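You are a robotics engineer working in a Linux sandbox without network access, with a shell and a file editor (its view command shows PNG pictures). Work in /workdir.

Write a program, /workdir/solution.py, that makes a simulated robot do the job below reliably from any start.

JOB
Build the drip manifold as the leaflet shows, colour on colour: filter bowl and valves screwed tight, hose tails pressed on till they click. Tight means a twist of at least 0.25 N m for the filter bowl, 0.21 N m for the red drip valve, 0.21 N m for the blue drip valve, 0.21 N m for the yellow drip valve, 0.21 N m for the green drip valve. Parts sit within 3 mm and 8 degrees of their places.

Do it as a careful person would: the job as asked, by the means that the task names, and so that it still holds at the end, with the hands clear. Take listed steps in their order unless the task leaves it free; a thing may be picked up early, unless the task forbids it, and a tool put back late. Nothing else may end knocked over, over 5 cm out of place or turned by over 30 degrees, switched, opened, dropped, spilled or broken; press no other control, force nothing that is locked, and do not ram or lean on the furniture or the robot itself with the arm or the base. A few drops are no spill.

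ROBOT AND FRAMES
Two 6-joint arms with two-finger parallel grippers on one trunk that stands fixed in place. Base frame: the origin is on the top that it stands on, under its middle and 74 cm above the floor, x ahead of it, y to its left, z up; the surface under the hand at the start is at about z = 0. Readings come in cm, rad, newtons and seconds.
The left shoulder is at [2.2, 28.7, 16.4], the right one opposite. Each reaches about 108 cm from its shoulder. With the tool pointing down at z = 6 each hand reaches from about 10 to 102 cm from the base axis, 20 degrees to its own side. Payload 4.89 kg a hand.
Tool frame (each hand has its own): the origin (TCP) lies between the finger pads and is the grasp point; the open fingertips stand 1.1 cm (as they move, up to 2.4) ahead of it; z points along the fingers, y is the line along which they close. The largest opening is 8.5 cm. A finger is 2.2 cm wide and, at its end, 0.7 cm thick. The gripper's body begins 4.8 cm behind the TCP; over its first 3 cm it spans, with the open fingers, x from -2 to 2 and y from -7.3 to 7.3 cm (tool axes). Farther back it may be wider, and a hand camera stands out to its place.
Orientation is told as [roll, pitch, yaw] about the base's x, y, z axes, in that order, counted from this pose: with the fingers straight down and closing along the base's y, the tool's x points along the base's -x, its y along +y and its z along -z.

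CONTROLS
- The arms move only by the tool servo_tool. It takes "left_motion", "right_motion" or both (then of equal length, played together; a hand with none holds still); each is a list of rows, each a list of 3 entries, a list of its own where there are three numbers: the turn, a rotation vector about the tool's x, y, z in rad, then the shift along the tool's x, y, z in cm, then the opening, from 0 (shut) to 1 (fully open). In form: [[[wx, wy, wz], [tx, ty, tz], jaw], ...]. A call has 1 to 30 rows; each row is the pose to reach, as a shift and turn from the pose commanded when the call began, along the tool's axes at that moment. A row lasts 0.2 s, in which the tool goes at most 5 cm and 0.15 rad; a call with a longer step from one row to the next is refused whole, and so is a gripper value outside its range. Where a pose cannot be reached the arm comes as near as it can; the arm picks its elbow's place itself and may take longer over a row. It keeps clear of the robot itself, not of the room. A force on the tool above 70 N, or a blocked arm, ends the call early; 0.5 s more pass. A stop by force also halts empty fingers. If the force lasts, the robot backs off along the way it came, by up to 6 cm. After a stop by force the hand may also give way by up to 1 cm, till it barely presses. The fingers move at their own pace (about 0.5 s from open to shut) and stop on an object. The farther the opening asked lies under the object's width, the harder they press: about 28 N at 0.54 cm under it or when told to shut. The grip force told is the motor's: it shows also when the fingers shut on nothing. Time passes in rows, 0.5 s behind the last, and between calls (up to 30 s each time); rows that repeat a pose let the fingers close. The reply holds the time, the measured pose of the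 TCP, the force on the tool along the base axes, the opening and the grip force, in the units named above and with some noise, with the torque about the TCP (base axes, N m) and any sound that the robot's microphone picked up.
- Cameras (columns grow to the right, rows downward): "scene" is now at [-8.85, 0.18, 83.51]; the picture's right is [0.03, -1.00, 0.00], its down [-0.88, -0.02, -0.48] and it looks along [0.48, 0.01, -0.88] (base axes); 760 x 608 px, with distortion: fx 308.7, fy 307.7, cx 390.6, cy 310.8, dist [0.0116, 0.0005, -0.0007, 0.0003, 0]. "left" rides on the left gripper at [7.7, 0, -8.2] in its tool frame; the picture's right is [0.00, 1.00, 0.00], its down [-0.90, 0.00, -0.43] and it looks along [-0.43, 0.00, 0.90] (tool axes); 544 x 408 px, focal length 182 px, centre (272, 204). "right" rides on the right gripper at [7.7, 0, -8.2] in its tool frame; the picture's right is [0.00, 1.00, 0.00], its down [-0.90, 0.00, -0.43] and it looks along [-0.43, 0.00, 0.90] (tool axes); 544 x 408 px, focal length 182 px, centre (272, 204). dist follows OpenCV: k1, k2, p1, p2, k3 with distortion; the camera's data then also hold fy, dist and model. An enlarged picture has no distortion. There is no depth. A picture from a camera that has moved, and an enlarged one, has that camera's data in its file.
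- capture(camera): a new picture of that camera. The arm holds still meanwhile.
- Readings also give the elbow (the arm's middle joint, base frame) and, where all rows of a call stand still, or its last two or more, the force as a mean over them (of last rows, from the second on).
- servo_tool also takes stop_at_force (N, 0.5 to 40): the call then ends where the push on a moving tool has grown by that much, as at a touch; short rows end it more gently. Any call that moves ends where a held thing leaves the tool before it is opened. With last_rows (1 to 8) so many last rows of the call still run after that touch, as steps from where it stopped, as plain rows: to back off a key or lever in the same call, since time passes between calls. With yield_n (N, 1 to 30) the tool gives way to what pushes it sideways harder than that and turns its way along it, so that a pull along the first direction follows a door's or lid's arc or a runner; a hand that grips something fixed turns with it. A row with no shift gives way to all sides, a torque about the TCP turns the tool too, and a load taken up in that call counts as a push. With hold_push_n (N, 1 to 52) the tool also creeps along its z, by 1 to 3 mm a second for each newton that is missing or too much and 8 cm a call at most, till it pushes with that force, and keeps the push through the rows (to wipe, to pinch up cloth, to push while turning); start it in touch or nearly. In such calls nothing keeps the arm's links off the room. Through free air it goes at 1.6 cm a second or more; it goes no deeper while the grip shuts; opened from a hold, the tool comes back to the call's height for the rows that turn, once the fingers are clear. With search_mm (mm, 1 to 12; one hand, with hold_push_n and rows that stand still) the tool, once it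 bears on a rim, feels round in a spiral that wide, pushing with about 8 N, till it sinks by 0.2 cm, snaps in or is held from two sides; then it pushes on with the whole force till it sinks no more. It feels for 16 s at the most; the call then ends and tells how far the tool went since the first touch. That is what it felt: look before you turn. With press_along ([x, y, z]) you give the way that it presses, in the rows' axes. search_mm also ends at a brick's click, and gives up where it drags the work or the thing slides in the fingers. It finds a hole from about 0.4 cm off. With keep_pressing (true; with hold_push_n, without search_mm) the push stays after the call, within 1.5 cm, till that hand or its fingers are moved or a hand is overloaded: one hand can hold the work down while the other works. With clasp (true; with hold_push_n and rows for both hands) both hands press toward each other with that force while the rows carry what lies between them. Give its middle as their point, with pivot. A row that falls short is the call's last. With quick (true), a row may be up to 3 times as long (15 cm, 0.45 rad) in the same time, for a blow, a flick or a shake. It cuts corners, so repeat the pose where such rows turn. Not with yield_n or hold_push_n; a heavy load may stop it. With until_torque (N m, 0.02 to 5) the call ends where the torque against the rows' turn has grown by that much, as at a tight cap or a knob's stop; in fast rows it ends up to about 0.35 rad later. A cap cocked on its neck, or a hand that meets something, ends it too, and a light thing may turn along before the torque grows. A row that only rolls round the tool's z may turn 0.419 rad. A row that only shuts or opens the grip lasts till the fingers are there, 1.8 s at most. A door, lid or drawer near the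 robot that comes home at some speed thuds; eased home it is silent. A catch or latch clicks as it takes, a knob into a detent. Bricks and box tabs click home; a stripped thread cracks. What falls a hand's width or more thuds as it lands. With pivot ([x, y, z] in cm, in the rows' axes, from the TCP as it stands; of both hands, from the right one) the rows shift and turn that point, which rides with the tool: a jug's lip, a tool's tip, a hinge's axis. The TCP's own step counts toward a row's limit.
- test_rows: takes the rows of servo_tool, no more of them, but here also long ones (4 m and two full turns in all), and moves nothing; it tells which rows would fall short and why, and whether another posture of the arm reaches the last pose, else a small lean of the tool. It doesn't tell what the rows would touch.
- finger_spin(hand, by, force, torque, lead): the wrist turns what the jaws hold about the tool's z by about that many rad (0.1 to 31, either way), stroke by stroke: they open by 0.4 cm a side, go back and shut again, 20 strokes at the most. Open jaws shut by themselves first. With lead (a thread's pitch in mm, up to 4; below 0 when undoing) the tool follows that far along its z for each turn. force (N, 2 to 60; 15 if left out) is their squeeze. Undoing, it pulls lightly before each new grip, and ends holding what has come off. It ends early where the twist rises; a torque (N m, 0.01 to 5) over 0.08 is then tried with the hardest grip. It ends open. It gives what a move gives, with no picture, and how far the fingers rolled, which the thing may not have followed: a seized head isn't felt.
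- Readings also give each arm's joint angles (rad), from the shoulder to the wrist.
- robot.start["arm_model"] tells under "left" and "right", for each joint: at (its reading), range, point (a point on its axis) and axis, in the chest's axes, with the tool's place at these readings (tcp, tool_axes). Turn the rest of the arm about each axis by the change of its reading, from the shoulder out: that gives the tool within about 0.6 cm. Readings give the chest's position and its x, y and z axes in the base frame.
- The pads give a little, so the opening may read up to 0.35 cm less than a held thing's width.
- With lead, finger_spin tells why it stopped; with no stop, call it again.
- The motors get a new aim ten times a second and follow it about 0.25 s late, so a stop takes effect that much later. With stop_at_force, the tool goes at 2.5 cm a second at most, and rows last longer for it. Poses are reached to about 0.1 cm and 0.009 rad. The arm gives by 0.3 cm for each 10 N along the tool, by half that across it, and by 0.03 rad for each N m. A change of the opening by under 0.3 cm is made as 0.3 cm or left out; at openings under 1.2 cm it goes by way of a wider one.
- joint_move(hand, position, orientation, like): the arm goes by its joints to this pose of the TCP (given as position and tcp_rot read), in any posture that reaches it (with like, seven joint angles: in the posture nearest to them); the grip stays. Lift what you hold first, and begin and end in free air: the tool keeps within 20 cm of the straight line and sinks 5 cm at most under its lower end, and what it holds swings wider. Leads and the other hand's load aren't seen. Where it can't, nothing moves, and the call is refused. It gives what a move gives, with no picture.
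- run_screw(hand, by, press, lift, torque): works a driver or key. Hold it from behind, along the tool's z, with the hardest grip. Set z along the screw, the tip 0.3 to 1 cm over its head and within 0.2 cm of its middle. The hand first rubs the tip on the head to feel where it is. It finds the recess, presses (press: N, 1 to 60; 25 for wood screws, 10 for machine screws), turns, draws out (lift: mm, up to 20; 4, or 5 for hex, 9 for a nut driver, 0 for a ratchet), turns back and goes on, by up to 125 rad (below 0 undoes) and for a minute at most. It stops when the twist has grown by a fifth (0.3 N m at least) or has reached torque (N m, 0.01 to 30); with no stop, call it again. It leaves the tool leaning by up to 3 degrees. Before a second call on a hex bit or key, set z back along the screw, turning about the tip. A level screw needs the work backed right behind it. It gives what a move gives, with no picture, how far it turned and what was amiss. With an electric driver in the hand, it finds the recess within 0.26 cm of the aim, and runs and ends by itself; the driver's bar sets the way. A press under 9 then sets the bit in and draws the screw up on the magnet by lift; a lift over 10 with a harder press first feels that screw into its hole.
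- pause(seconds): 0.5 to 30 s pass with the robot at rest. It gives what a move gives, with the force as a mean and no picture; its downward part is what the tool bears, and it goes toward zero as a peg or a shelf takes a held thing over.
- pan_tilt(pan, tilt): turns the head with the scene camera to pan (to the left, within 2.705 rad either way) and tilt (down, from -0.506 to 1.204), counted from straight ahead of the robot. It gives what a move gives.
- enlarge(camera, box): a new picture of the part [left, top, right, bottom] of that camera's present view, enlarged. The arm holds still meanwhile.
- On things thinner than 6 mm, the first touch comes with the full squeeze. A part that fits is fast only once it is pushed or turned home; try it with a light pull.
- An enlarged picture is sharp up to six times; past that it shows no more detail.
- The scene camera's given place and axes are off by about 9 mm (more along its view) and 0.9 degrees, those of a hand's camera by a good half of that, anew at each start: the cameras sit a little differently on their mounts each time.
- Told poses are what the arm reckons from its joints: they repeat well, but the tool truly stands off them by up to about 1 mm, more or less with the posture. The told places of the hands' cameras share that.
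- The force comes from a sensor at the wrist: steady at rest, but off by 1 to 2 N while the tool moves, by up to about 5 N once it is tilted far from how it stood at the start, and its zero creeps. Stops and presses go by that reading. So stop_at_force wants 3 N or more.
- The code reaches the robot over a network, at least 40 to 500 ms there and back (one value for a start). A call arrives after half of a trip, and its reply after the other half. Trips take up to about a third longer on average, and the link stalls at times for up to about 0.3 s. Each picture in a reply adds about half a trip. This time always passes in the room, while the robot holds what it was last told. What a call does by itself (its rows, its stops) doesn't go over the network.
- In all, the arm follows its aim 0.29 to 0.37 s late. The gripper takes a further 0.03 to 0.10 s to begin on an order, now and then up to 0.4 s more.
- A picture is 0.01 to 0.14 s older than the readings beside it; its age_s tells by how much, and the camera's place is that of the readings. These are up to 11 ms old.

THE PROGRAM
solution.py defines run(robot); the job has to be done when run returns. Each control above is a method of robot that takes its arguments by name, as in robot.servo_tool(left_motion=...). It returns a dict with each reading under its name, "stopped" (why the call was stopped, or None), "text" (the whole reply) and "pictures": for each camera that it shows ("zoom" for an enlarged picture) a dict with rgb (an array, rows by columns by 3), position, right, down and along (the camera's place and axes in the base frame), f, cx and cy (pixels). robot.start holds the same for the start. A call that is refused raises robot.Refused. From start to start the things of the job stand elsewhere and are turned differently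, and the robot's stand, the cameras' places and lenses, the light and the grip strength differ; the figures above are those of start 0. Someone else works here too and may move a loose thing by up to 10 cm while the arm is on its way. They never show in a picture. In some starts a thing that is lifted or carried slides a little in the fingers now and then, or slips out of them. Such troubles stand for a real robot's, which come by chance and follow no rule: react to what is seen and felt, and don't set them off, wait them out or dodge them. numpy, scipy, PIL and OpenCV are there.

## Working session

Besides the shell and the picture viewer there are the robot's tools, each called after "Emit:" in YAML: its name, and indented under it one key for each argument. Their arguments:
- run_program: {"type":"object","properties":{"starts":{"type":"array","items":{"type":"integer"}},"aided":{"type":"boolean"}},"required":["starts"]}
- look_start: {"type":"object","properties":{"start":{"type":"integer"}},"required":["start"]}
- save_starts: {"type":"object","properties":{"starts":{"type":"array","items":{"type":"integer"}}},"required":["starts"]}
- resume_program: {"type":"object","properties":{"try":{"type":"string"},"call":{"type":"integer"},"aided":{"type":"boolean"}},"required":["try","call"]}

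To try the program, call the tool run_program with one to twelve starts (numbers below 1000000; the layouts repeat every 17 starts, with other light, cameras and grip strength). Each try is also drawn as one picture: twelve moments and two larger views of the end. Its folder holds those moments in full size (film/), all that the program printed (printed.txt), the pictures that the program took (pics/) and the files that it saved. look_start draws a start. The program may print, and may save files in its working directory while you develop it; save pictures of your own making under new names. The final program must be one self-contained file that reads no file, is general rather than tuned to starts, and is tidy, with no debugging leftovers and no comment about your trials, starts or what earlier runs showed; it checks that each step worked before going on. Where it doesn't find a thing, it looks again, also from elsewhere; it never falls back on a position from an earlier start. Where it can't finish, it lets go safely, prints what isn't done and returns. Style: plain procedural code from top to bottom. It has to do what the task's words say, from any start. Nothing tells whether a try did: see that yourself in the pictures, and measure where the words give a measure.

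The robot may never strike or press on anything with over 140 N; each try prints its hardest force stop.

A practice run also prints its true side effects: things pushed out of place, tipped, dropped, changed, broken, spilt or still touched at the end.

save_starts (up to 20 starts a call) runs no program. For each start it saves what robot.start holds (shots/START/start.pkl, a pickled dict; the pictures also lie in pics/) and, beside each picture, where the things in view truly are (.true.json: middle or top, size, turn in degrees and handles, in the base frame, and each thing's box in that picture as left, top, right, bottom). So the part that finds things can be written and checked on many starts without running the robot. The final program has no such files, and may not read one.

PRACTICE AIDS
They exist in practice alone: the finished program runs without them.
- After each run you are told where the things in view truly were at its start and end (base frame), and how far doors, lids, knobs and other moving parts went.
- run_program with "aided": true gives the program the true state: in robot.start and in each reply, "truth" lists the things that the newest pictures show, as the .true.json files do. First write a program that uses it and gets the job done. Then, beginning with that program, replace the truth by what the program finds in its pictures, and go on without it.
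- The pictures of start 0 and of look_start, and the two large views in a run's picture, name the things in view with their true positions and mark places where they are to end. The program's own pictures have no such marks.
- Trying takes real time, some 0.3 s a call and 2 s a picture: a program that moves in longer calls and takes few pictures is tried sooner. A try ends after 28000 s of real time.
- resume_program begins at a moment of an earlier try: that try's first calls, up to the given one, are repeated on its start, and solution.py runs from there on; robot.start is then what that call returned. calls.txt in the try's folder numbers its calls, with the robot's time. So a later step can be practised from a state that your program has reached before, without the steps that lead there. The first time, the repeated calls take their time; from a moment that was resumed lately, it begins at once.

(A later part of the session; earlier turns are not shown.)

```bash
cd /workdir && cat src/b_edges.py
```

```text
# ---------------------------------------------------------------- pictures

def ramp(values, zero, one):
    return np.clip((values - zero) / (one - zero), 0, 1)


def paint_maps(rgb):
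    """For each paint, how well each pixel suits it (0 to 1)."""
    hue, saturation, value = cv2.split(cv2.cvtColor(rgb, cv2.COLOR_RGB2HSV))
    hue = (hue + 60) % 360 - 60
    maps = {}
    for paint, hues, least in (("red", (-25, -15, 14, 20), 0.38 + 0.2 * ramp(hue, 6, 15)),
                               ("orange", (7, 12, 24, 29), 0.6),
                               ("yellow", (27, 33, 52, 60), 0.62 - 0.14 * ramp(hue, 36, 44)),
                               ("green", (52, 68, 155, 175), 0.39),
                               ("blue", (185, 205, 270, 300), 0.22 - 0.08 * ramp(hue, 222, 235))):
        maps[paint] = (ramp(hue, *hues[:2]) * ramp(hue, hues[3], hues[2])
                       * ramp(saturation - least, -0.06, 0.06) * ramp(saturation * value, 10, 20))
    maps["table"] = ramp(hue, 45, 60) * ramp(hue, 190, 170) * ramp(saturation, 0.1, 0.18)
    not_table = 1 - maps["table"]
    pale = ramp(saturation, 0.3, 0.18) * not_table
    maps["black"] = ramp(value, 115, 65) * ramp(saturation * value, 40, 20) * not_table
    maps["grey"] = pale * ramp(value, 55, 85)
    maps["white"] = pale * ramp(value, 120, 180)
    maps["paper"] = ramp(saturation, 0.38, 0.29) * ramp(value, 85, 115) * not_table
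    return maps


def direction_map(rgb):
    """The doubled direction across the edges, as a vector that is short where there are none."""
    dx, dy = cv2.Sobel(rgb, -1, 1, 0) / 8, cv2.Sobel(rgb, -1, 0, 1) / 8
    xx, xy, yy = (cv2.GaussianBlur(product.sum(2), (0, 0), 1.5) for product in (dx * dx, dx * dy, dy * dy))
    return np.dstack([xx - yy, 2 * xy]) / (xx + yy + 12)[..., None]


def make_view(picture, fix):
    """A picture with its camera; fix is the camera's shift and turn on its mount."""
    view = dict(told_axes=np.array([picture["right"], picture["down"], picture["along"]]).T,
                told_eye=np.array(picture["position"], float), f=picture["f"],
                centre=np.array([picture["cx"], picture["cy"]]) - 0.5,
                rgb=cv2.GaussianBlur(np.asarray(picture["rgb"], np.float32), (0, 0), 0.8))
    view.update(paint=paint_maps(view["rgb"]), direction=direction_map(view["rgb"]),
                free=np.pad(np.ones(np.subtract(view["rgb"].shape[:2], 6), np.uint8), 3))
    return corrected(view, fix)


def corrected(view, fix):
    return dict(view, eye=view["told_eye"] + view["told_axes"] @ fix[:3], axes=view["told_axes"] @ turn(fix[3:]))


def project(view, points):
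    local = (points - view["eye"]) @ view["axes"]
    return view["f"] * local[..., :2] / np.maximum(local[..., 2:], 0.1) + view["centre"]


def in_picture(view, points):
    """Which points the view shows; the gripper covers some of it."""
    return sample(view["free"], np.atleast_2d(project(view, points))).reshape(np.shape(points)[:-1]) > 0


def blanked(view, image, point_sets):
    """The image without the parts of the view that the point sets take up."""
    image = image.copy()
    for points in point_sets:
        points = points[(points - view["eye"]) @ view["axes"][:, 2] > 1]
        if len(points):
            cv2.fillConvexPoly(image, cv2.convexHull(np.int32(project(view, points))), 0)
    return image


def sample(image, pixels, border=cv2.BORDER_CONSTANT):
    """The image's values at a list or a table of pixels."""
    table = np.clip(pixels, -9999, 9999).astype(np.float32).reshape(len(pixels), -1, 2)
    values = cv2.remap(image, table, None, cv2.INTER_LINEAR, borderMode=border)
    return values.reshape(pixels.shape[:-1] + image.shape[2:])


def match_edges(view, points, tangents, reach):
    """Looks across an outline for the picture's edges, up to reach cm away.

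    Returns the points in view, the directions in which they are measured, how far each
    lies off its edge and whether an edge was found at all.
    """
    shown = in_picture(view, points)
    points, tangents = points[shown], tangents[shown]
    if not len(points):
        return points, points, np.zeros(0), np.zeros(0, bool)
    normals = unit(np.cross(tangents, points - view["eye"]))
    pixels = project(view, points)
    along = unit(project(view, points + 0.01 * tangents) - pixels)
    across = np.c_[-along[:, 1], along[:, 0]]
    scale = ((project(view, points + 0.01 * normals) - pixels) * across).sum(1) / 0.01
    width = max(2.0, np.round(reach * np.median(np.abs(scale))))
    steps = np.arange(-width - 1, width + 1.1, 0.5)
    lines = pixels[:, None] + across[:, None] * steps[:, None]
    strips = sum(sample(view["rgb"], lines + k * along[:, None], cv2.BORDER_REPLICATE) for k in (-1.5, 0, 1.5)) / 3
    slopes = np.linalg.norm(strips[:, 2:] - strips[:, :-2], axis=2)
    before, here, after = slopes[:, :-2], slopes[:, 1:-1], slopes[:, 2:]
    peaks = (here >= before) & (here >= after) & (here > 4)
    best = (peaks * np.sqrt(here) * np.exp(-(steps[2:-2] / width) ** 2)).argmax(1)
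    before, here, after = (values[np.arange(len(best)), best] for values in (before, here, after))
    offsets = steps[best + 2] + np.clip(0.25 * (before - after) / np.minimum(before - 2 * here + after, -1e-6), -1, 1)
    return points, normals, -offsets / scale, peaks.any(1)


def robust_step(jacobian, errors, tolerance, gone, freedom):
    """The step that lessens the errors, outliers aside, while gone + step keeps near freedom."""
    step, stiffness = np.zeros(len(freedom)), np.asarray(freedom, float) ** -2
    for _ in range(8):
        weights = 0.1 / (tolerance ** 2 + (errors + jacobian @ step) ** 2)
        step = -np.linalg.solve(jacobian.T @ (jacobian * weights[:, None]) + np.diag(stiffness),
                                jacobian.T @ (weights * errors) + gone * stiffness)
    return step


def edge_equations(view, thing, edges_of, reach, pivot):
    """Errors of a thing's outline in a view, and how they change with its shift and turn."""
    points, normals, errors, found = match_edges(view, *edges_of(thing, view["eye"]), reach)
    return np.c_[normals, np.cross(points - pivot, normals)][found], errors[found]


def fit(thing, edges_of, views, freedom, reaches, pivot, frame=np.eye(3)):
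    """Moves a thing till its outline lies on the edges in the views.

    freedom tells how far it may shift along and turn about the axes of the frame.
    """
    gone, basis = np.zeros(6), np.kron(np.eye(2), frame)
    for reach in reaches:
        jacobians, errors = zip(*(edge_equations(view, thing, edges_of, reach, pivot) for view in views))
        step = robust_step(np.vstack(jacobians) @ basis, np.concatenate(errors), reach / 4, gone, freedom)
        thing = moved(thing, frame @ step[:3], frame @ step[3:], pivot)
        gone, pivot = gone + step, pivot + frame @ step[:3]
    return thing


def alignments(view, points, tangents, shifts):
    """For each shift and each point of an outline, how well it runs along an edge of the picture."""
    u, v = unit(project(view, points + 0.01 * tangents) - project(view, points)).T
    directions = sample(view["direction"], project(view, points + shifts[:, None]))
    return (directions * np.c_[v * v - u * u, -2 * u * v]).sum(2)


def edge_support(view, points, tangents):
    """The share of an outline, as far as it is in view, that lies on edges of the picture."""
    if not len(points) or in_picture(view, points).sum() < 10:
        return 0.0
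    aligned = alignments(view, points, tangents, np.zeros((1, 3)))[0, in_picture(view, points)]
    points, _, errors, found = match_edges(view, points, tangents, 0.2)
    tolerances = np.hypot(0.06, 1.5 * np.linalg.norm(points - view["eye"], axis=1) / view["f"])
    return float(np.mean(found * np.exp(-0.5 * (errors / tolerances) ** 2) * ramp(aligned, -0.2, 0.4)))


def calibrate(board, views):
    """Fits the board and the camera's place on its mount to views from several sides."""
    shifts = grid(span(-3, 3, 0.25), span(-3, 3, 0.25), span(-2.4, 2.4, 0.4))
    wanted = [shifts[alignments(view, *board_outline(board, view["eye"]), shifts).sum(1).argmax()] for view in views]
    causes = np.vstack([np.c_[np.diag([1, 1, 0]), -view["axes"], np.zeros((3, 3))] for view in views])
    step = np.linalg.lstsq(causes, np.concatenate(wanted), rcond=None)[0]
    gone, freedom = np.zeros(9), [3, 3, 0.1, 0.6, 0.6, 0.9, 0.012, 0.012, 0.012]
    for reach in (0.8, 0.6, 0.6, 0.4, 0.4, 0.3, 0.3, 0.2, 0.2, 0.15, 0.15, 0.15):
        gone += step
        board = moved(board, np.r_[step[:2], 0], step[2] * UP, board["origin"])
        views = [corrected(view, gone[3:]) for view in views]
        jacobians, errors = [], []
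        for view in views:
            jacobian, error = edge_equations(view, board, board_outline, reach, view["eye"])
            normals, moments = jacobian[:, :3], jacobian[:, 3:]
            about_board = moments + np.cross(view["eye"] - board["origin"], normals)
            jacobians.append(np.c_[normals[:, :2], about_board[:, 2], -normals @ view["axes"], -moments @ view["axes"]])
            errors.append(error)
        step = robust_step(np.vstack(jacobians), np.concatenate(errors), reach / 4, gone, freedom)
    return board, gone[3:], min(edge_support(view, *board_outline(board, view["eye"])) for view in views)
```

```bash
cd /workdir && cat src/c_find.py
```

```text
# ---------------------------------------------------------------- finding things

FLAT = [2, 2, 1e-4, 1e-6, 1e-6, 0.1]
TABLE_X, TABLE_Y, CELL = (4, 76), (-72, 72), 0.4
RING_TILTS, TALL_TILTS = (0, 0.4, 0.8, 1.2), (0, 1.69, 0.3, 1.15, 2.2, np.pi)
# The shares of a face that must show its paint for no likeness and for full likeness.
PAINT_SHARES = {"grey": (0.2, 0.85), "orange": (0.05, 0.6), "white": (0.05, 0.5)}
SURE, LIKELY = 0.7, 0.5


def from_above(view, image, z):
    """The image laid onto the level plane at height z, and the places of its cells."""
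    xs, ys = np.arange(*TABLE_X, CELL), np.arange(*TABLE_Y, CELL)
    places = grid(xs, ys, [z]).reshape(len(xs), len(ys), 3)
    return sample(image, project(view, places)), places


def best_flat_pose(views, marks, yaws):
    """The pose on the table at which the marks (paints, weight, points at one height) add up most."""
    layers = []
    for paints, weight, points in marks:
        layer = sum(from_above(view, 2 * sum(view["paint"][paint] for paint in paints) - 1, points[0][2])[0]
                    for view in views)
        layers.append((cv2.GaussianBlur(np.clip(layer, -1, 1), (0, 0), 1) * weight / len(points), points))
    best = (-np.inf, None, None)
    for yaw in yaws:
        axes, total = turn(yaw * UP), 0
        for layer, points in layers:
            for cells in np.round(points @ axes.T / CELL).astype(int):
                total = total + np.roll(layer, -cells[:2], (0, 1))
        if total.max() > best[0]:
            cell = np.array(np.unravel_index(total.argmax(), total.shape))
            best = (total.max(), np.r_[cell * CELL + (TABLE_X[0], TABLE_Y[0]), 0], axes)
    return best[0] / len(marks), dict(origin=best[1], axes=best[2])


def patch_points(port):
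    return grid([np.mean(PATCH_X)], port[1] + np.array([-1.6, 0, 1.6]), [BOARD_TOP])


def detect_board(views, mounted):
    """The board's pose and the colours of its ports, or None."""
    marks = [(COLOURS, 1, np.vstack([patch_points(port) for port in PORTS])),
             (COLOURS, 1, np.vstack([port + circle(1.35, 6.24, 4) for port in PORTS])),
             (["white"], 0.25, np.array([GAUGE + 7.23 * UP]))]
    guesses = [(*best_flat_pose([view], marks, np.arange(-np.pi, np.pi, np.pi / 45)), view) for view in views]
    _, board, view = max(guesses, key=lambda guess: guess[0])
    colours = [max(COLOURS, key=lambda colour: sample(view["paint"][colour], pixels).sum())
               for pixels in (project(view, to_world(board, patch_points(port))) for port in PORTS)]
    board = dict(board, colours=colours, mounted=mounted)
    board = fit(board, board_outline, [view], FLAT, (0.6, 0.5, 0.4, 0.3), board["origin"])
    return board if len(set(colours)) == 4 and edge_support(view, *board_outline(board, view["eye"])) > 0.3 else None


def detect_leaflet(views):
    """The leaflet's pose, from the pale margin along its edges, or None."""
    guesses, ys = [(1.2, None)], np.linspace(-20, 20, 11)
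    for paints in (["paper"], ["grey"], ["white"]):
        marks = [(paints, 1, grid([0.3], ys, [1])), (paints, -1, grid([-0.8], ys, [0]))]
        for rise in (0.07 * LEAFLET_RISE, 0.2 * LEAFLET_RISE):
            marks += [(paints, sign, rise + grid([0], [-y, y], [0])) for sign, y in ((1, 20.4), (-1, 21.8))]
        leaflet = moved(best_flat_pose(views, marks, np.arange(-0.8, 0.8, 0.025))[1], LEAFLET_FOOT * UP)
        leaflet = fit(leaflet, leaflet_outline, views, FLAT, (0.8, 0.6, 0.4, 0.3), leaflet["origin"])
        sides = [polyline(leaflet, [(0, y, 0), (0, y, 0) + 0.3 * LEAFLET_RISE], 0.5) for y in (-LEAFLET_HALF, LEAFLET_HALF)]
        guesses.append((sum(max(edge_support(view, *side) * in_picture(view, side[0]).mean() for view in views)
                            for side in sides), leaflet))
    return max(guesses, key=lambda guess: guess[0])[1]


def shift_scores(view, part, shifts):
    """For each shift of the part, how well its paints and its outline suit the view."""
    points, paints, areas = surface(part, view["eye"])
    scores = 0.2 * alignments(view, *outline(part, view["eye"]), shifts).sum(1)
    for paint in set(paints) & set(view["paint"]):
        chosen = paints == paint
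        values = sample(view["paint"][paint], project(view, points[chosen] + shifts[:, None]))
        scores += (2 * values - 1) @ areas[chosen] * (1 if paint in ("black", "grey") else 2)
    return scores


def likeness(view, part):
    """How much the view looks like the part at its pose (0 to 1)."""
    points, paints, areas = surface(part, view["eye"])
    result = edge_support(view, *outline(part, view["eye"]))
    for paint in set(paints) & set(view["paint"]):
        chosen = paints == paint
        shown = areas[chosen] * in_picture(view, points[chosen])
        share = (sample(view["paint"][paint], project(view, points[chosen])) @ shown + 0.15) / (shown.sum() + 0.2)
        result *= float(ramp(share, *PAINT_SHARES.get(paint, (0.05, 0.4))))
    return result


def rated(part, views):
    """The part with its likeness in the two views that show it best."""
    values = sorted(likeness(view, part) if in_picture(view, middle(part)) else 0 for view in views)
    return dict(part, likeness=float(np.mean(values[-2:])))


def seeds(view, kind, colour, scenery):
    """Places at which the view shows a spot of the colour, with their strengths."""
    layer, places = from_above(view, blanked(view, view["paint"][colour] * view["free"], scenery), 2)
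    blur = 0.8 * SHAPES[kind]["radius"] / CELL
    spots = cv2.GaussianBlur(layer, (0, 0), blur) - cv2.GaussianBlur(layer, (0, 0), 2.5 * blur)
    peaks = (spots == cv2.dilate(spots, np.ones((7, 7), np.uint8))) & (spots > 0.02)
    return [(strength, place, view) for strength, place in zip(spots[peaks], places[peaks])]


def explain(place, view, views, kind, colour, tilt):
    """The best pose, at about that tilt, of a part that shows its colour at a place in the view."""
    shape, sight = SHAPES[kind], (view["eye"] - place) / (view["eye"] - place)[2]
    steps = np.linspace(-1, 1, 13) * max(1.3, 0.8 * shape["radius"])
    shifts, guesses = grid(steps, steps, [0]), []
    for hinge in circle(tilt, 0, max(1, round(24 * np.sin(tilt)))):
        part = solid(kind, colour, place, turn(hinge))
        part["origin"][2] += 0.6 - skin(part)[:, 2].min()
        points, paints, areas = surface(part, view["eye"])
        if colour in paints:
            spot = np.average(points[paints == colour], 0, areas[paints == colour])
            part = moved(part, place + sight * (spot[2] - place[2]) - spot)
            scores = shift_scores(view, part, shifts)
            guesses.append((scores.max(), moved(part, shifts[scores.argmax()])))
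    best = dict(likeness=0)
    for score, part in sorted(guesses, key=lambda guess: -guess[0])[:2]:
        showing = [other for other in views if in_picture(other, middle(part))]
        if score < 0 or len(showing) < 2:
            continue
        sight = view["eye"] - middle(part)
        shifts = np.outer(np.arange(-0.8, 7.5, 0.2), sight / sight[2])
        part = moved(part, shifts[sum(np.maximum(shift_scores(other, part, shifts), 0) for other in showing).argmax()])
        part = fit(part, outline, showing, [1, 1, 1, 0.2, 0.2, 0.2], (0.5, 0.4, 0.3, 0.25, 0.2, 0.2), middle(part))
        best = max(best, rated(part, views), key=lambda one: one["likeness"])
    return best


def refined(part, views, thorough=False):
    """A loose part fitted anew; if thorough, other tilts and places close by are tried too."""
    guesses, centre = [part], middle(part)
    if thorough:
        shifts = grid(*[span(-1.2, 1.2, 0.3)] * 3)
        for tilt in [np.zeros(3), *circle(0.25, 0, 5) @ part["axes"].T]:
            guess = moved(part, 0, tilt, centre)
            guesses.append(moved(guess, shifts[sum(shift_scores(view, guess, shifts) for view in views).argmax()]))
    reaches = (0.5, 0.4, 0.3, 0.2, 0.15, 0.15)
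    part = max((rated(fit(guess, outline, views, [1, 1, 1, 0.2, 0.2, 0.2], reaches, centre), views)
                for guess in guesses), key=lambda one: one["likeness"])
    if part["kind"] in (*RINGS, "screen") and part["axes"][2, 2] < 0:
        part = moved(part, 0, np.pi * part["axes"][:, 0], middle(part))
    if angle_between(part["axes"][:, 2], UP) > 0.3:
        return part
    upright = moved(part, 0, swing(part["axes"][:, 2], UP), middle(part))
    upright = rated(fit(upright, outline, views, [1, 1, 1, 1e-6, 1e-6, 1e-6], reaches[2:], middle(part)), views)
    return upright if upright["likeness"] > part["likeness"] - 0.08 else part


def lever_direction(valve, views):
    """The way that the valve's lever points, from where its colour shows beside the black body."""
    def evidence(direction):
        knob = to_world(valve, np.vstack([direction * radius + np.cross(UP, direction) * aside + LEVER_Z * UP
                                          for radius in (1.45, 1.7) for aside in (-0.35, 0, 0.35)]))
        total = 0
        for view in views:
            onward = to_local(valve, knob[:, None] + unit(knob - view["eye"])[:, None] * span(0, 5, 0.1)[:, None])
            before_nut = ((np.hypot(onward[..., 0], onward[..., 1]) < 1.7) & (np.abs(onward[..., 2] - 0.9) < 1)).any(1)
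            shown = in_picture(view, knob) & ~hidden(knob, view["eye"], [valve])
            total += (sample(view["paint"][valve["colour"]], project(view, knob)) - np.where(before_nut, 1, 0.4)) @ shown
        return total
    return valve["axes"] @ max(circle(1, 0, 36), key=evidence)


def overlap(a, b):
    return np.linalg.norm(skin(a).mean(0) - skin(b).mean(0)) < 0.6 + max(SHAPES[one["kind"]]["radius"] for one in (a, b))


def detect_parts(views, wanted, scenery, known):
    """The poses of the wanted (kind, colour) parts that two of the views show, known solids aside."""
    found = []
    spots = {name: sorted((seed for view in views for seed in seeds(view, *name, scenery)),
                          key=lambda seed: -seed[0])[:(2 + wanted.count(name)) * len(views)] for name in wanted}
    for stage in range(len(TALL_TILTS)):
        for (kind, colour), candidates in spots.items():
            tilts = RING_TILTS if colour == "orange" else TALL_TILTS
            for _, place, view in candidates if stage < len(tilts) else ():
                sure = [part for part in found if part["likeness"] > SURE and part["colour"] == colour]
                if sum(part["kind"] == kind for part in sure) >= wanted.count((kind, colour)):
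                    break
                sight = unit(view["eye"] - place)
                if any(np.linalg.norm(np.cross(middle(part) - place, sight)) < 2.6 for part in sure):
                    continue
                part = explain(place, view, views, kind, colour, tilts[stage])
                if part["likeness"] > LIKELY and not any(overlap(part, other) for other in known + [
                        rival for rival in found if rival["likeness"] > part["likeness"]]):
                    found = [other for other in found if not overlap(part, other)] + [part]
    found.sort(key=lambda part: -part["likeness"])
    return [part for name in spots
            for part in [one for one in found if (one["kind"], one["colour"]) == name][:wanted.count(name)]]


def scenery_of(board, leaflet):
    """Point sets whose colours are no loose parts."""
    sets = [to_world(board, grid(PATCH_X, port[1] + np.array([-2.6, 2.6]), [BOARD_TOP - 0.3, BOARD_TOP + 0.3]))
            for port in PORTS]
    sets += [to_world(one, SHAPES[one["kind"]]["points"] * (1.1, 1.1, 1)) for one in fittings(board)]
    if leaflet:
        ys = span(-LEAFLET_HALF, LEAFLET_HALF, 4)
        sets.append(to_world(leaflet, np.vstack([grid([0], ys, [0]) + share * LEAFLET_RISE for share in span(0, 1, 0.1)])))
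    return sets
```

```bash
cd /workdir && cat src/d_move.py src/e_plan.py
```

```text
# ---------------------------------------------------------------- the arms

SIDES = {"left": 1, "right": -1}
FULL_GAP = 8.5
WRIST_BACK, WRIST_ASIDE, MAX_TWIST = 24.2, 12.7, 2.9
KEEP_OUT = 27
# Parts of the hand camera's picture: all that lies beside the fingers, and somewhat more.
NARROW, WIDE = (118, 0, 426, 231), (90, 0, 454, 273)

state = SimpleNamespace()


class Setback(Exception):
    """A step did not work out; the caller looks again and retries."""


def begin(robot):
    """Sets up what the program knows of the robot and, as yet, of the table."""
    state.robot, state.readings, state.sounds = robot, dict(robot.start), ""
    state.board, state.leaflet, state.bare, state.loose = None, None, None, []
    state.hand, state.held, state.placed, state.tried, state.mirages = None, None, None, [], []
    state.bases, state.gaps, state.fixes, state.cameras = {}, {}, {}, {}
    for state.hand in SIDES:
        picture, pose = robot.start["pictures"][state.hand], tool_pose()
        axes = np.array([picture["right"], picture["down"], picture["along"]]).T
        state.cameras[state.hand] = dict(eye=to_local(pose, picture["position"]), axes=pose["axes"].T @ axes,
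                                         f=picture["f"], centre=np.array([picture["cx"], picture["cy"]], float))
        state.bases[state.hand] = np.add(robot.start["arm_model"][state.hand]["point"][0], robot.start["chest position"])[:2]
        state.gaps[state.hand], state.fixes[state.hand] = FULL_GAP, np.zeros(6)


def command(control, **arguments):
    reply = getattr(state.robot, control)(**arguments)
    state.readings.update(reply)
    state.sounds += str(reply.get("heard") or "")
    return reply


def reading(name):
    """The last reading of the hand at work."""
    return state.readings[f"{state.hand}_{name}"]


def tool_pose():
    axes = Rotation.from_euler("xyz", reading("tcp_rot")).as_matrix() @ DOWN
    return dict(origin=np.array(reading("position"), float), axes=axes)


def upright_pose(position, yaw):
    return dict(origin=np.array(position, float), axes=turn(yaw * UP) @ DOWN)


def backed(pose, distance):
    return dict(pose, origin=pose["origin"] - distance * pose["axes"][:, 2])


def raised(pose, z):
    return moved(pose, max(0, z - pose["origin"][2]) * UP)


def tip_ahead(gap):
    """How far the fingertips stand ahead of the TCP; they swing forward as they close."""
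    return -3.28 + np.sqrt(5.7 ** 2 - (0.49 * gap - 0.5) ** 2)


def finger_boxes(gap):
    """Tips, fingers, knuckles and links as x, y and z ranges in the tool frame."""
    tip, half = tip_ahead(gap), gap / 2
    return [((-depth, depth), sorted((side * inner, side * outer)), zs) for side in (-1, 1)
            for depth, inner, outer, zs in ((1.1, half, half + 0.75, (tip - 0.7, tip)),
                                            (1.1, half, half + 1.4, (tip - 3.7, tip - 0.7)),
                                            (2, half, half + 3.3, (-4.5, tip - 3.7)),
                                            (2, 0, 7.4, (-7, -4)))]


def off_base(position, radius):
    """The position, moved out to that distance from the arm's own base if it lies nearer."""
    outward = np.r_[position[:2] - state.bases[state.hand], 0]
    return position + unit(outward) * max(0, radius - np.linalg.norm(outward))


def heading(pose):
    """The yaw of the tool at which the last wrist joint is in the middle of its range."""
    x, y = backed(pose, WRIST_BACK)["origin"][:2] - state.bases[state.hand]
    return np.arctan2(y, x) + SIDES[state.hand] * np.arcsin(WRIST_ASIDE / max(np.hypot(x, y), 20))


def attitude(pose):
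    """The tool's lean as a rotation vector, and how far the wrist is twisted from its middle."""
    lean = swing(-UP, pose["axes"][:, 2])
    level = turn(-lean) @ pose["axes"] @ DOWN
    return lean, (np.arctan2(level[1, 0], level[0, 0]) - heading(pose) + np.pi) % (2 * np.pi) - np.pi


def line(start, goal, step=4.0):
    """Poses from start to goal that keep the wrist in its range and off the arm's own base."""
    ends, radii = [], [KEEP_OUT]
    for pose in (start, goal):
        lean, twist = attitude(pose)
        ends.append(np.r_[pose["origin"], lean, heading(pose) + twist])
        radii.append(np.linalg.norm(pose["origin"][:2] - state.bases[state.hand]))
    change = ends[1] - ends[0]
    count = int(max(np.linalg.norm(change[:3]) / step, (np.linalg.norm(change[3:6]) + abs(change[6])) / 0.14)) + 1
    return [dict(origin=off_base(values[:3], min(radii)), axes=turn(values[3:6]) @ turn(values[6] * UP) @ DOWN)
            for values in np.linspace(*ends, count + 1)[1:]]


def row(rotation, shift, gap):
    return [[float(v) for v in rotation], [float(v) for v in shift], float(np.clip(gap / FULL_GAP, 0, 1))]


def still_rows(count, gap):
    return [row((0, 0, 0), (0, 0, 0), gap)] * count


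def rows_through(start, poses, gap):
    rows, last = [], np.zeros(3)
    for pose in poses:
        rotation = Rotation.from_matrix(start["axes"].T @ pose["axes"]).as_rotvec()
        ways = rotation, rotation - 2 * np.pi * unit(rotation)
        last = ways[np.linalg.norm(ways - last, axis=1).argmin()]
        rows.append(row(last.round(6), to_local(start, pose["origin"]).round(6), gap))
    return rows


def servo(rows, **options):
    """Plays rows; raises a Setback if the held part is gone afterwards."""
    reply = command("servo_tool", **{f"{state.hand}_motion": rows}, **options)
    state.gaps[state.hand] = rows[-1][2] * FULL_GAP
    if state.held and reading("finger_gap") < 0.15:
        raise Setback("it slipped out of the fingers")
    return reply


def follow(poses, gap=None, guard=None):
    """Moves through the poses. With a guard force, returns whether a touch stopped the move."""
    start, options = tool_pose(), {"stop_at_force": guard} if guard else {}
    for first in range(0, len(poses), 22):
        chunk = poses[first:first + 22]
        reply = servo(rows_through(start, chunk, state.gaps[state.hand] if gap is None else gap), **options)
        if reply["stopped"] and guard:
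            return True
        if reply["stopped"] or np.linalg.norm(tool_pose()["origin"] - chunk[-1]["origin"]) > 2.5:
            raise Setback(reply["stopped"] or "a pose was out of reach")
        start = chunk[-1]
    return False


def move(goal, gap=None, guard=None, step=4.0):
    return follow(line(tool_pose(), goal, step), gap, guard)


def settle(goal):
    """Takes out what is left of the error after a move."""
    for _ in range(2):
        command("pause", seconds=0.5)
        if np.linalg.norm(backed(tool_pose(), -2)["origin"] - backed(goal, -2)["origin"]) < 0.06:
            return
        move(goal)


def set_gap(gap):
    if gap > 0:
        state.held = None
    servo(still_rows(1, gap))
    return reading("finger_gap")


def reachable(poses):
    """Asks the robot whether the tool can go over the top to the first pose and on through the rest."""
    start = tool_pose()
    way = line(raised(start, 20), raised(poses[0], 20))[::-1][::4][::-1] + poses
    reply = command("test_rows", **{f"{state.hand}_motion": rows_through(start, way, state.gaps[state.hand])})
    return "every row is in reach" in reply["text"]


def look(box=NARROW):
    """A view from the hand's camera, with what the gripper and its load cover marked."""
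    picture = command("enlarge", camera=state.hand, box=[float(edge) for edge in box])["pictures"]["zoom"]
    view = make_view(picture, state.fixes[state.hand])
    cover = [to_world(tool_pose(), grid(*ranges)) for ranges in finger_boxes(reading("finger_gap"))]
    if state.held:
        cover.append(skin(compose(tool_pose(), state.held)))
    return dict(view, whole=view["free"], free=blanked(view, view["free"], cover))


def look_at(points, margin):
    """An enlarged view of the points, with a margin in cm round them."""
    camera, points = state.cameras[state.hand], to_local(tool_pose(), np.atleast_2d(points))
    pixels, size = project(camera, points), 2 * camera["centre"]
    half = np.ptp(pixels, axis=0) / 2 + margin * camera["f"] / np.linalg.norm(points - camera["eye"], axis=1).min()
    half = size * np.clip((half / size).max(), 0.09, 0.5)
    centre = np.clip((pixels.min(0) + pixels.max(0)) / 2, half, size - half)
    return look(np.r_[centre - half, centre + half])


# ---------------------------------------------------------------- planning

# For each kind of part, its width where it is gripped and the height of that place.
GRIPS = {"screen": (2.76, 3.3), "seal": (5.58, 0.22), "bowl": (5.15, 4.0),
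         "washer": (3.3, 0.22), "valve": (3.2, 1.55), "tail": (2.88, 1.55)}
NECKS = {"valve": (2.7, 3.6), "tail": (2.7, 2.7)}
# Angles between tool and part, with their costs. Up to END_ON the part can go straight to
# its place; a steeper grip first stands it on the table, or lays it down to be gripped anew.
END_ON = 0.45
SLANTS = [(0, 0), (0.97, 2.8), (1.1, 3), (-0.77, 3), (1.2, 4.4), (-0.87, 4.4), (-1.0, 6), (-1.17, 6), (2.5, 7)]
SLANTS += [(sign * slant, cost) for sign in (-1, 1) for slant, cost in
           ((0.17, 0.5), (0.35, 1.3), (0.6, 3), (1.35, 6), (1.57, 6), (1.69, 6), (1.9, 6), (2.15, 7))]
# Room round the gripper, with the cost of having no more than that.
MARGINS = ((1.2, 0), (0.6, 0.6), (0.2, 2.2), (0, 7))
MAP_CELL, MAP_CORNER, MAP_SIZE = 0.2, np.array([-10, -80]), np.array([500, 800])
MAP_PLACES = grid(*(MAP_CORNER[i] + MAP_CELL * np.arange(MAP_SIZE[i]) for i in (0, 1)), [0]).reshape(*MAP_SIZE, 3)
CLUTTER = 6.0
HOVER = 9.0


def cells(points):
    return tuple(np.clip(np.round((points[..., :2] - MAP_CORNER) / MAP_CELL), 0, MAP_SIZE - 1).astype(int).T)


def near(place, radius):
    return np.linalg.norm(MAP_PLACES[..., :2] - place[:2], axis=2) < radius


def widened(image, margin):
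    size = 2 * round(margin / MAP_CELL) + 1
    return cv2.dilate(image, cv2.getStructuringElement(cv2.MORPH_ELLIPSE, (size, size)))


def heights_of(point_sets):
    heights, points = np.zeros(MAP_SIZE, np.float32), np.vstack(point_sets)
    np.maximum.at(heights, cells(points), points[:, 2])
    return cv2.morphologyEx(heights, cv2.MORPH_CLOSE, np.ones((4, 4), np.uint8))


def board_points(board):
    """The top of the board's plate and of its pipes."""
    slabs = [((-BOARD_HALF[0], BOARD_HALF[0]), (-BOARD_HALF[1], BOARD_HALF[1]), BOARD_TOP), ((-5, 6.2), (-13.2, -10), PIPE_TOP)]
    slabs += [((x - 1.6, x + 1.6), (-13.2, 13.2), PIPE_TOP) for x in (PORTS[0][0], HEAD[0])]
    return to_world(board, np.vstack([grid(span(*xs, 0.4), span(*ys, 0.4), [z]) for xs, ys, z in slabs]))


def bare_table(views):
    """The cells in which the table shows, or would show but for the things of the job."""
    shown = np.max([sample(view["paint"]["table"] * view["free"], project(view, MAP_PLACES)) for view in views], 0)
    covered = heights_of([board_points(state.board)] + [skin(part) for part in state.loose if skin(part)[:, 2].min() < 0.5])
    return (cv2.GaussianBlur(shown, (0, 0), 4) > 0.3) | (widened(covered, 1) > 0)


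def height_map(without=None):
    """How high things stand on the table; where the table doesn't show, unknown clutter may."""
    ys = span(-LEAFLET_HALF - 0.3, LEAFLET_HALF + 0.3, 0.4)
    tent = grid(span(-0.3, LEAFLET_DEPTH, 0.2), ys, [0])
    tent[:, 2] = 1 + np.interp(tent[:, 0], (0, LEAFLET_RISE[0], LEAFLET_DEPTH), (0, LEAFLET_RISE[2], 0))
    solids = fittings(state.board) + [part for part in state.loose if part is not without]
    things = heights_of([board_points(state.board), to_world(state.leaflet, tent)] + [skin(one) for one in solids])
    ground = np.where(state.bare, 0, CLUTTER)
    if without:
        ground[near(middle(without), 8)] = skin(without)[:, 2].min() - (0.9 if without["kind"] in RINGS else -0.2)
    return np.where(things > 0, np.maximum(things, ground), ground).astype(np.float32)


def box_points(ranges, step):
    points = grid(*(span(*ends, step) for ends in ranges))
    return points[((points == points[0]) | (points == points[-1])).any(1)]


def gripper_points(gap):
    """Points on the gripper in its tool frame, and how far above other things each has to stay."""
    body = [((-3.9, 3.9), (-3.9, 3.9), (-20, -7)), ((-2, 2), (-7.4, 7.4), (-10.5, -7)),
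            ((-5.7, -3), (-1.8, 1.8), (-12.5, -8)), ((3, 10.8), (-2.6, 2.6), (-12.2, -7.8))]
    fingers = np.vstack([box_points(ranges, 0.6) for ranges in finger_boxes(gap)])
    body = np.vstack([box_points(ranges, 1.2) for ranges in body])
    return np.vstack([fingers, body]), np.r_[np.where(fingers[:, 2] < -1.2, 0.3, 0), np.full(len(body), 2.0)]


def underside(pose, gripper):
    """Points of the gripper and the wrist that have to stay above the height map."""
    points, slack = gripper
    yaw = heading(pose)
    aside = np.array([-np.sin(yaw), np.cos(yaw), 0])
    inward = unit(np.cross(aside, pose["axes"][:, 2]))
    joints = backed(pose, WRIST_BACK)["origin"] + np.array([(0, 0), (10, 0), (10, 6), (10, 13)]) @ [inward, SIDES[state.hand] * aside]
    return np.vstack([to_world(pose, points) - np.outer(slack, UP), (joints[:, None] + circle(6, -7, 8)).reshape(-1, 3)])


def pose_cost(pose, gripper, maps):
    """What speaks against a pose: little room, a lean, a wrist near its base or its limit."""
    lean, twist = attitude(pose)
    if np.linalg.norm(lean) > 1.05 or abs(twist) > MAX_TWIST - 0.1:
        return np.inf
    points = underside(pose, gripper)
    where = cells(points)
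    tight = min([cost for heights, (_, cost) in zip(maps, MARGINS) if (points[:, 2] > heights[where]).all()], default=np.inf)
    reach = np.linalg.norm(backed(pose, WRIST_BACK)["origin"][:2] - state.bases[state.hand])
    repeats = sum(np.abs(np.diag(axes.T @ pose["axes"])).min() > 0.9 for axes in state.tried)
    return tight + 2 * np.linalg.norm(lean) + 0.1 * abs(twist) + 0.8 * max(0, KEEP_OUT - reach) + 2 * repeats


def cheapest_reachable(options, purpose):
    """The cheapest of the options whose poses the arm can reach."""
    options = [option for option in options if option["cost"] < np.inf]
    wrists = np.array([backed(option["pose"], WRIST_BACK)["origin"] for option in options])
    costs = np.array([option["cost"] for option in options])
    for _ in range(min(len(options), 30)):
        best = costs.argmin()
        if reachable([backed(options[best]["pose"], HOVER), options[best]["pose"], *options[best].get("then", [])]):
            return options[best]
        costs += 0.7 * (np.linalg.norm(wrists - wrists[best], axis=1) < 4)
        costs[best] = np.inf
    raise Setback(f"there is no room {purpose}")


def grasp_pose(point, axes, width, depth):
    """The tool's pose when the fingertips, shut to that width, reach that deep past the point."""
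    return backed(dict(origin=point, axes=axes), tip_ahead(width) - depth)


def grasps(part):
    """Ways to grip a part: round its side at several slants, or by its two ends."""
    axis, (width, height) = part["axes"][:, 2], GRIPS[part["kind"]]
    level = unit(np.cross(UP, axis) + [0, 1e-4, 0])
    for azimuth in np.arange(24) * np.pi / 12:
        frame = np.c_[np.cross(level, axis), level, axis] @ turn(azimuth * UP)
        for slant, cost in SLANTS:
            axes = frame @ turn([0, slant, 0]) @ DOWN
            if "lever" in part and abs(slant) < END_ON:
                cost += 6 * ramp(abs(part["lever"] @ axes[:, 1]), 0.25, 0.75) ** 2
            for depth in (0.6, 1.0) if abs(slant) > END_ON else (0.6,):
                pose = grasp_pose(part["origin"] + height * axis, axes, width, depth)
                yield dict(pose=pose, width=width, slant=slant, cost=cost + 0.6 - depth)
            if part["kind"] in NECKS and abs(slant) > END_ON:
                neck_width, neck_height = NECKS[part["kind"]]
                pose = grasp_pose(part["origin"] + neck_height * axis, axes, neck_width, 0.1)
                yield dict(pose=pose, width=neck_width, slant=None, cost=9)
        for sign in (-1, 1) if part["kind"] not in RINGS else ():
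            length = SHAPES[part["kind"]]["height"]
            pose = grasp_pose(middle(part), frame @ turn([sign * np.pi / 2, 0, 0]) @ DOWN, length, 0.8)
            yield dict(pose=pose, width=length, slant=None, cost=8)


def plan_grasp(part):
    heights = height_map(without=part)
    maps = [widened(heights, margin) for margin, _ in MARGINS]
    options = [option for option in grasps(part) if option["pose"]["axes"][2, 2] < -0.49]
    grippers = {width: gripper_points(width + 1.2) for width in {option["width"] for option in options}}
    for option in options:
        option["cost"] += pose_cost(option["pose"], grippers[option["width"]], maps)
    return cheapest_reachable(options, "to grip it")


def pose_holding(place, axes):
    """The tool's pose, turned little from those axes, that holds the part upright at the place."""
    axes = turn(swing(axes @ state.held["axes"][:, 2], UP)) @ axes
    return dict(origin=place - axes @ state.held["origin"], axes=axes)


def plan_placing(place):
    """The tool's axes for putting the held part on its place, best with the camera along the board."""
    heights = height_map()
    heights[near(place, 3.2)] = 0
    heights[heights < PIPE_TOP + 0.1] = 0
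    maps, gripper = [widened(heights, margin) for margin, _ in MARGINS], gripper_points(reading("finger_gap") + 0.9)
    along = state.board["axes"][:, 1] * -np.sign(to_local(state.board, place)[1])
    poses = [pose_holding(place, state.board["axes"] @ turn(yaw * UP) @ DOWN) for yaw in np.arange(12) * np.pi / 6]
    options = [dict(pose=pose, cost=pose_cost(pose, gripper, maps) - 1.5 * pose["axes"][:, 0] @ along) for pose in poses]
    return cheapest_reachable(options, "to put it on")["pose"]["axes"]


def resting_poses():
    """Poses of the tool, with costs, that stand or lay the held part on the table at the origin."""
    for yaw in np.arange(16) * np.pi / 8:
        pose = upright_pose((0, 0, 0), yaw)
        axis = pose["axes"] @ state.held["axes"][:, 2]
        upright, slant = swing(axis, UP), angle_between(axis, UP)
        # A part that is let go slightly askew settles on its foot by itself.
        ways = [(upright * (1 - askew / max(slant, 0.3)), 4 * askew, False) for askew in (0, 0.17, 0.28)]
        ways.append((swing(axis, unit(axis * (1, 1, 0) + [1e-6, 0, 0])), 8, True))
        for rotation, cost, lying in [(np.zeros(3), 0, False)] if state.held["kind"] in RINGS else ways:
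            leaning = moved(pose, 0, rotation)
            part = compose(leaning, state.held)
            lowest = min(skin(part)[:, 2].min(), backed(leaning, -tip_ahead(reading("finger_gap")))["origin"][2])
            yield moved(leaning, -np.r_[middle(part)[:2], lowest]), cost, lying


def plan_set_down():
    """A pose that leaves the held part on free table: standing, else lying handy for the next grip."""
    heights = height_map()
    maps, gripper = [widened(heights, margin) for margin, _ in MARGINS], gripper_points(reading("finger_gap") + 1.2)
    room = cv2.distanceTransform(np.uint8(heights <= 0), cv2.DIST_L2, 5) * MAP_CELL
    sites = [site for site in grid(np.arange(14, 66, 3), np.arange(-60, 61, 3), [0])
             if room[cells(site)] > 4.5 and np.linalg.norm(site[:2] - state.bases[state.hand]) > KEEP_OUT + 2]
    site_costs = [0.03 * np.linalg.norm(site - tool_pose()["origin"]) - 0.3 * min(room[cells(site)], 8) for site in sites]
    options = []
    for pose, cost, lying in resting_poses():
        if underside(pose, gripper)[:len(gripper[0]), 2].min() < 0:
            continue
        again = [grasp["pose"] for grasp in (grasps(compose(pose, state.held)) if lying else ())
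                 if grasp["slant"] in (1.1, -0.77) and abs(grasp["pose"]["axes"][2, 1]) < 0.1 > grasp["pose"]["axes"][2, 2]]
        for index in np.argsort(site_costs)[:40]:
            option = dict(pose=moved(pose, sites[index]))
            option["cost"] = cost + site_costs[index] + pose_cost(option["pose"], gripper, maps)
            if lying and option["cost"] < np.inf:
                for then in (moved(one, sites[index]) for one in again[::2]):
                    options.append(dict(option, then=[then], cost=option["cost"] + pose_cost(then, gripper, maps)))
            else:
                options.append(option)
    return cheapest_reachable(options, "to set it down")["pose"]


def clear_height(poses):
    """The least height of the TCP at which the gripper and its load pass well over everything."""
    if state.bare is None:
        return SURVEY_Z
    heights = widened(height_map(), 2.5)
    points, slack = gripper_points(reading("finger_gap") if state.held else FULL_GAP)
    load = skin(state.held) if state.held else gripper_points(3)[0]
    gripper = np.vstack([points, load]), np.r_[slack, np.zeros(len(load))]
    return 2.5 + max((heights[cells(points)] - points[:, 2]).max() + pose["origin"][2]
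                     for pose, points in ((pose, underside(pose, gripper)) for pose in poses))


def travel(goal, gap=FULL_GAP):
    """Goes up, over and down to the goal, no higher than needed."""
    start = tool_pose()
    z = clear_height([start] + line(start, goal))
    corners = [start, raised(start, z), raised(goal, z), goal]
    follow([pose for a, b in zip(corners, corners[1:]) for pose in line(a, b)], 0 if state.held else gap)
```

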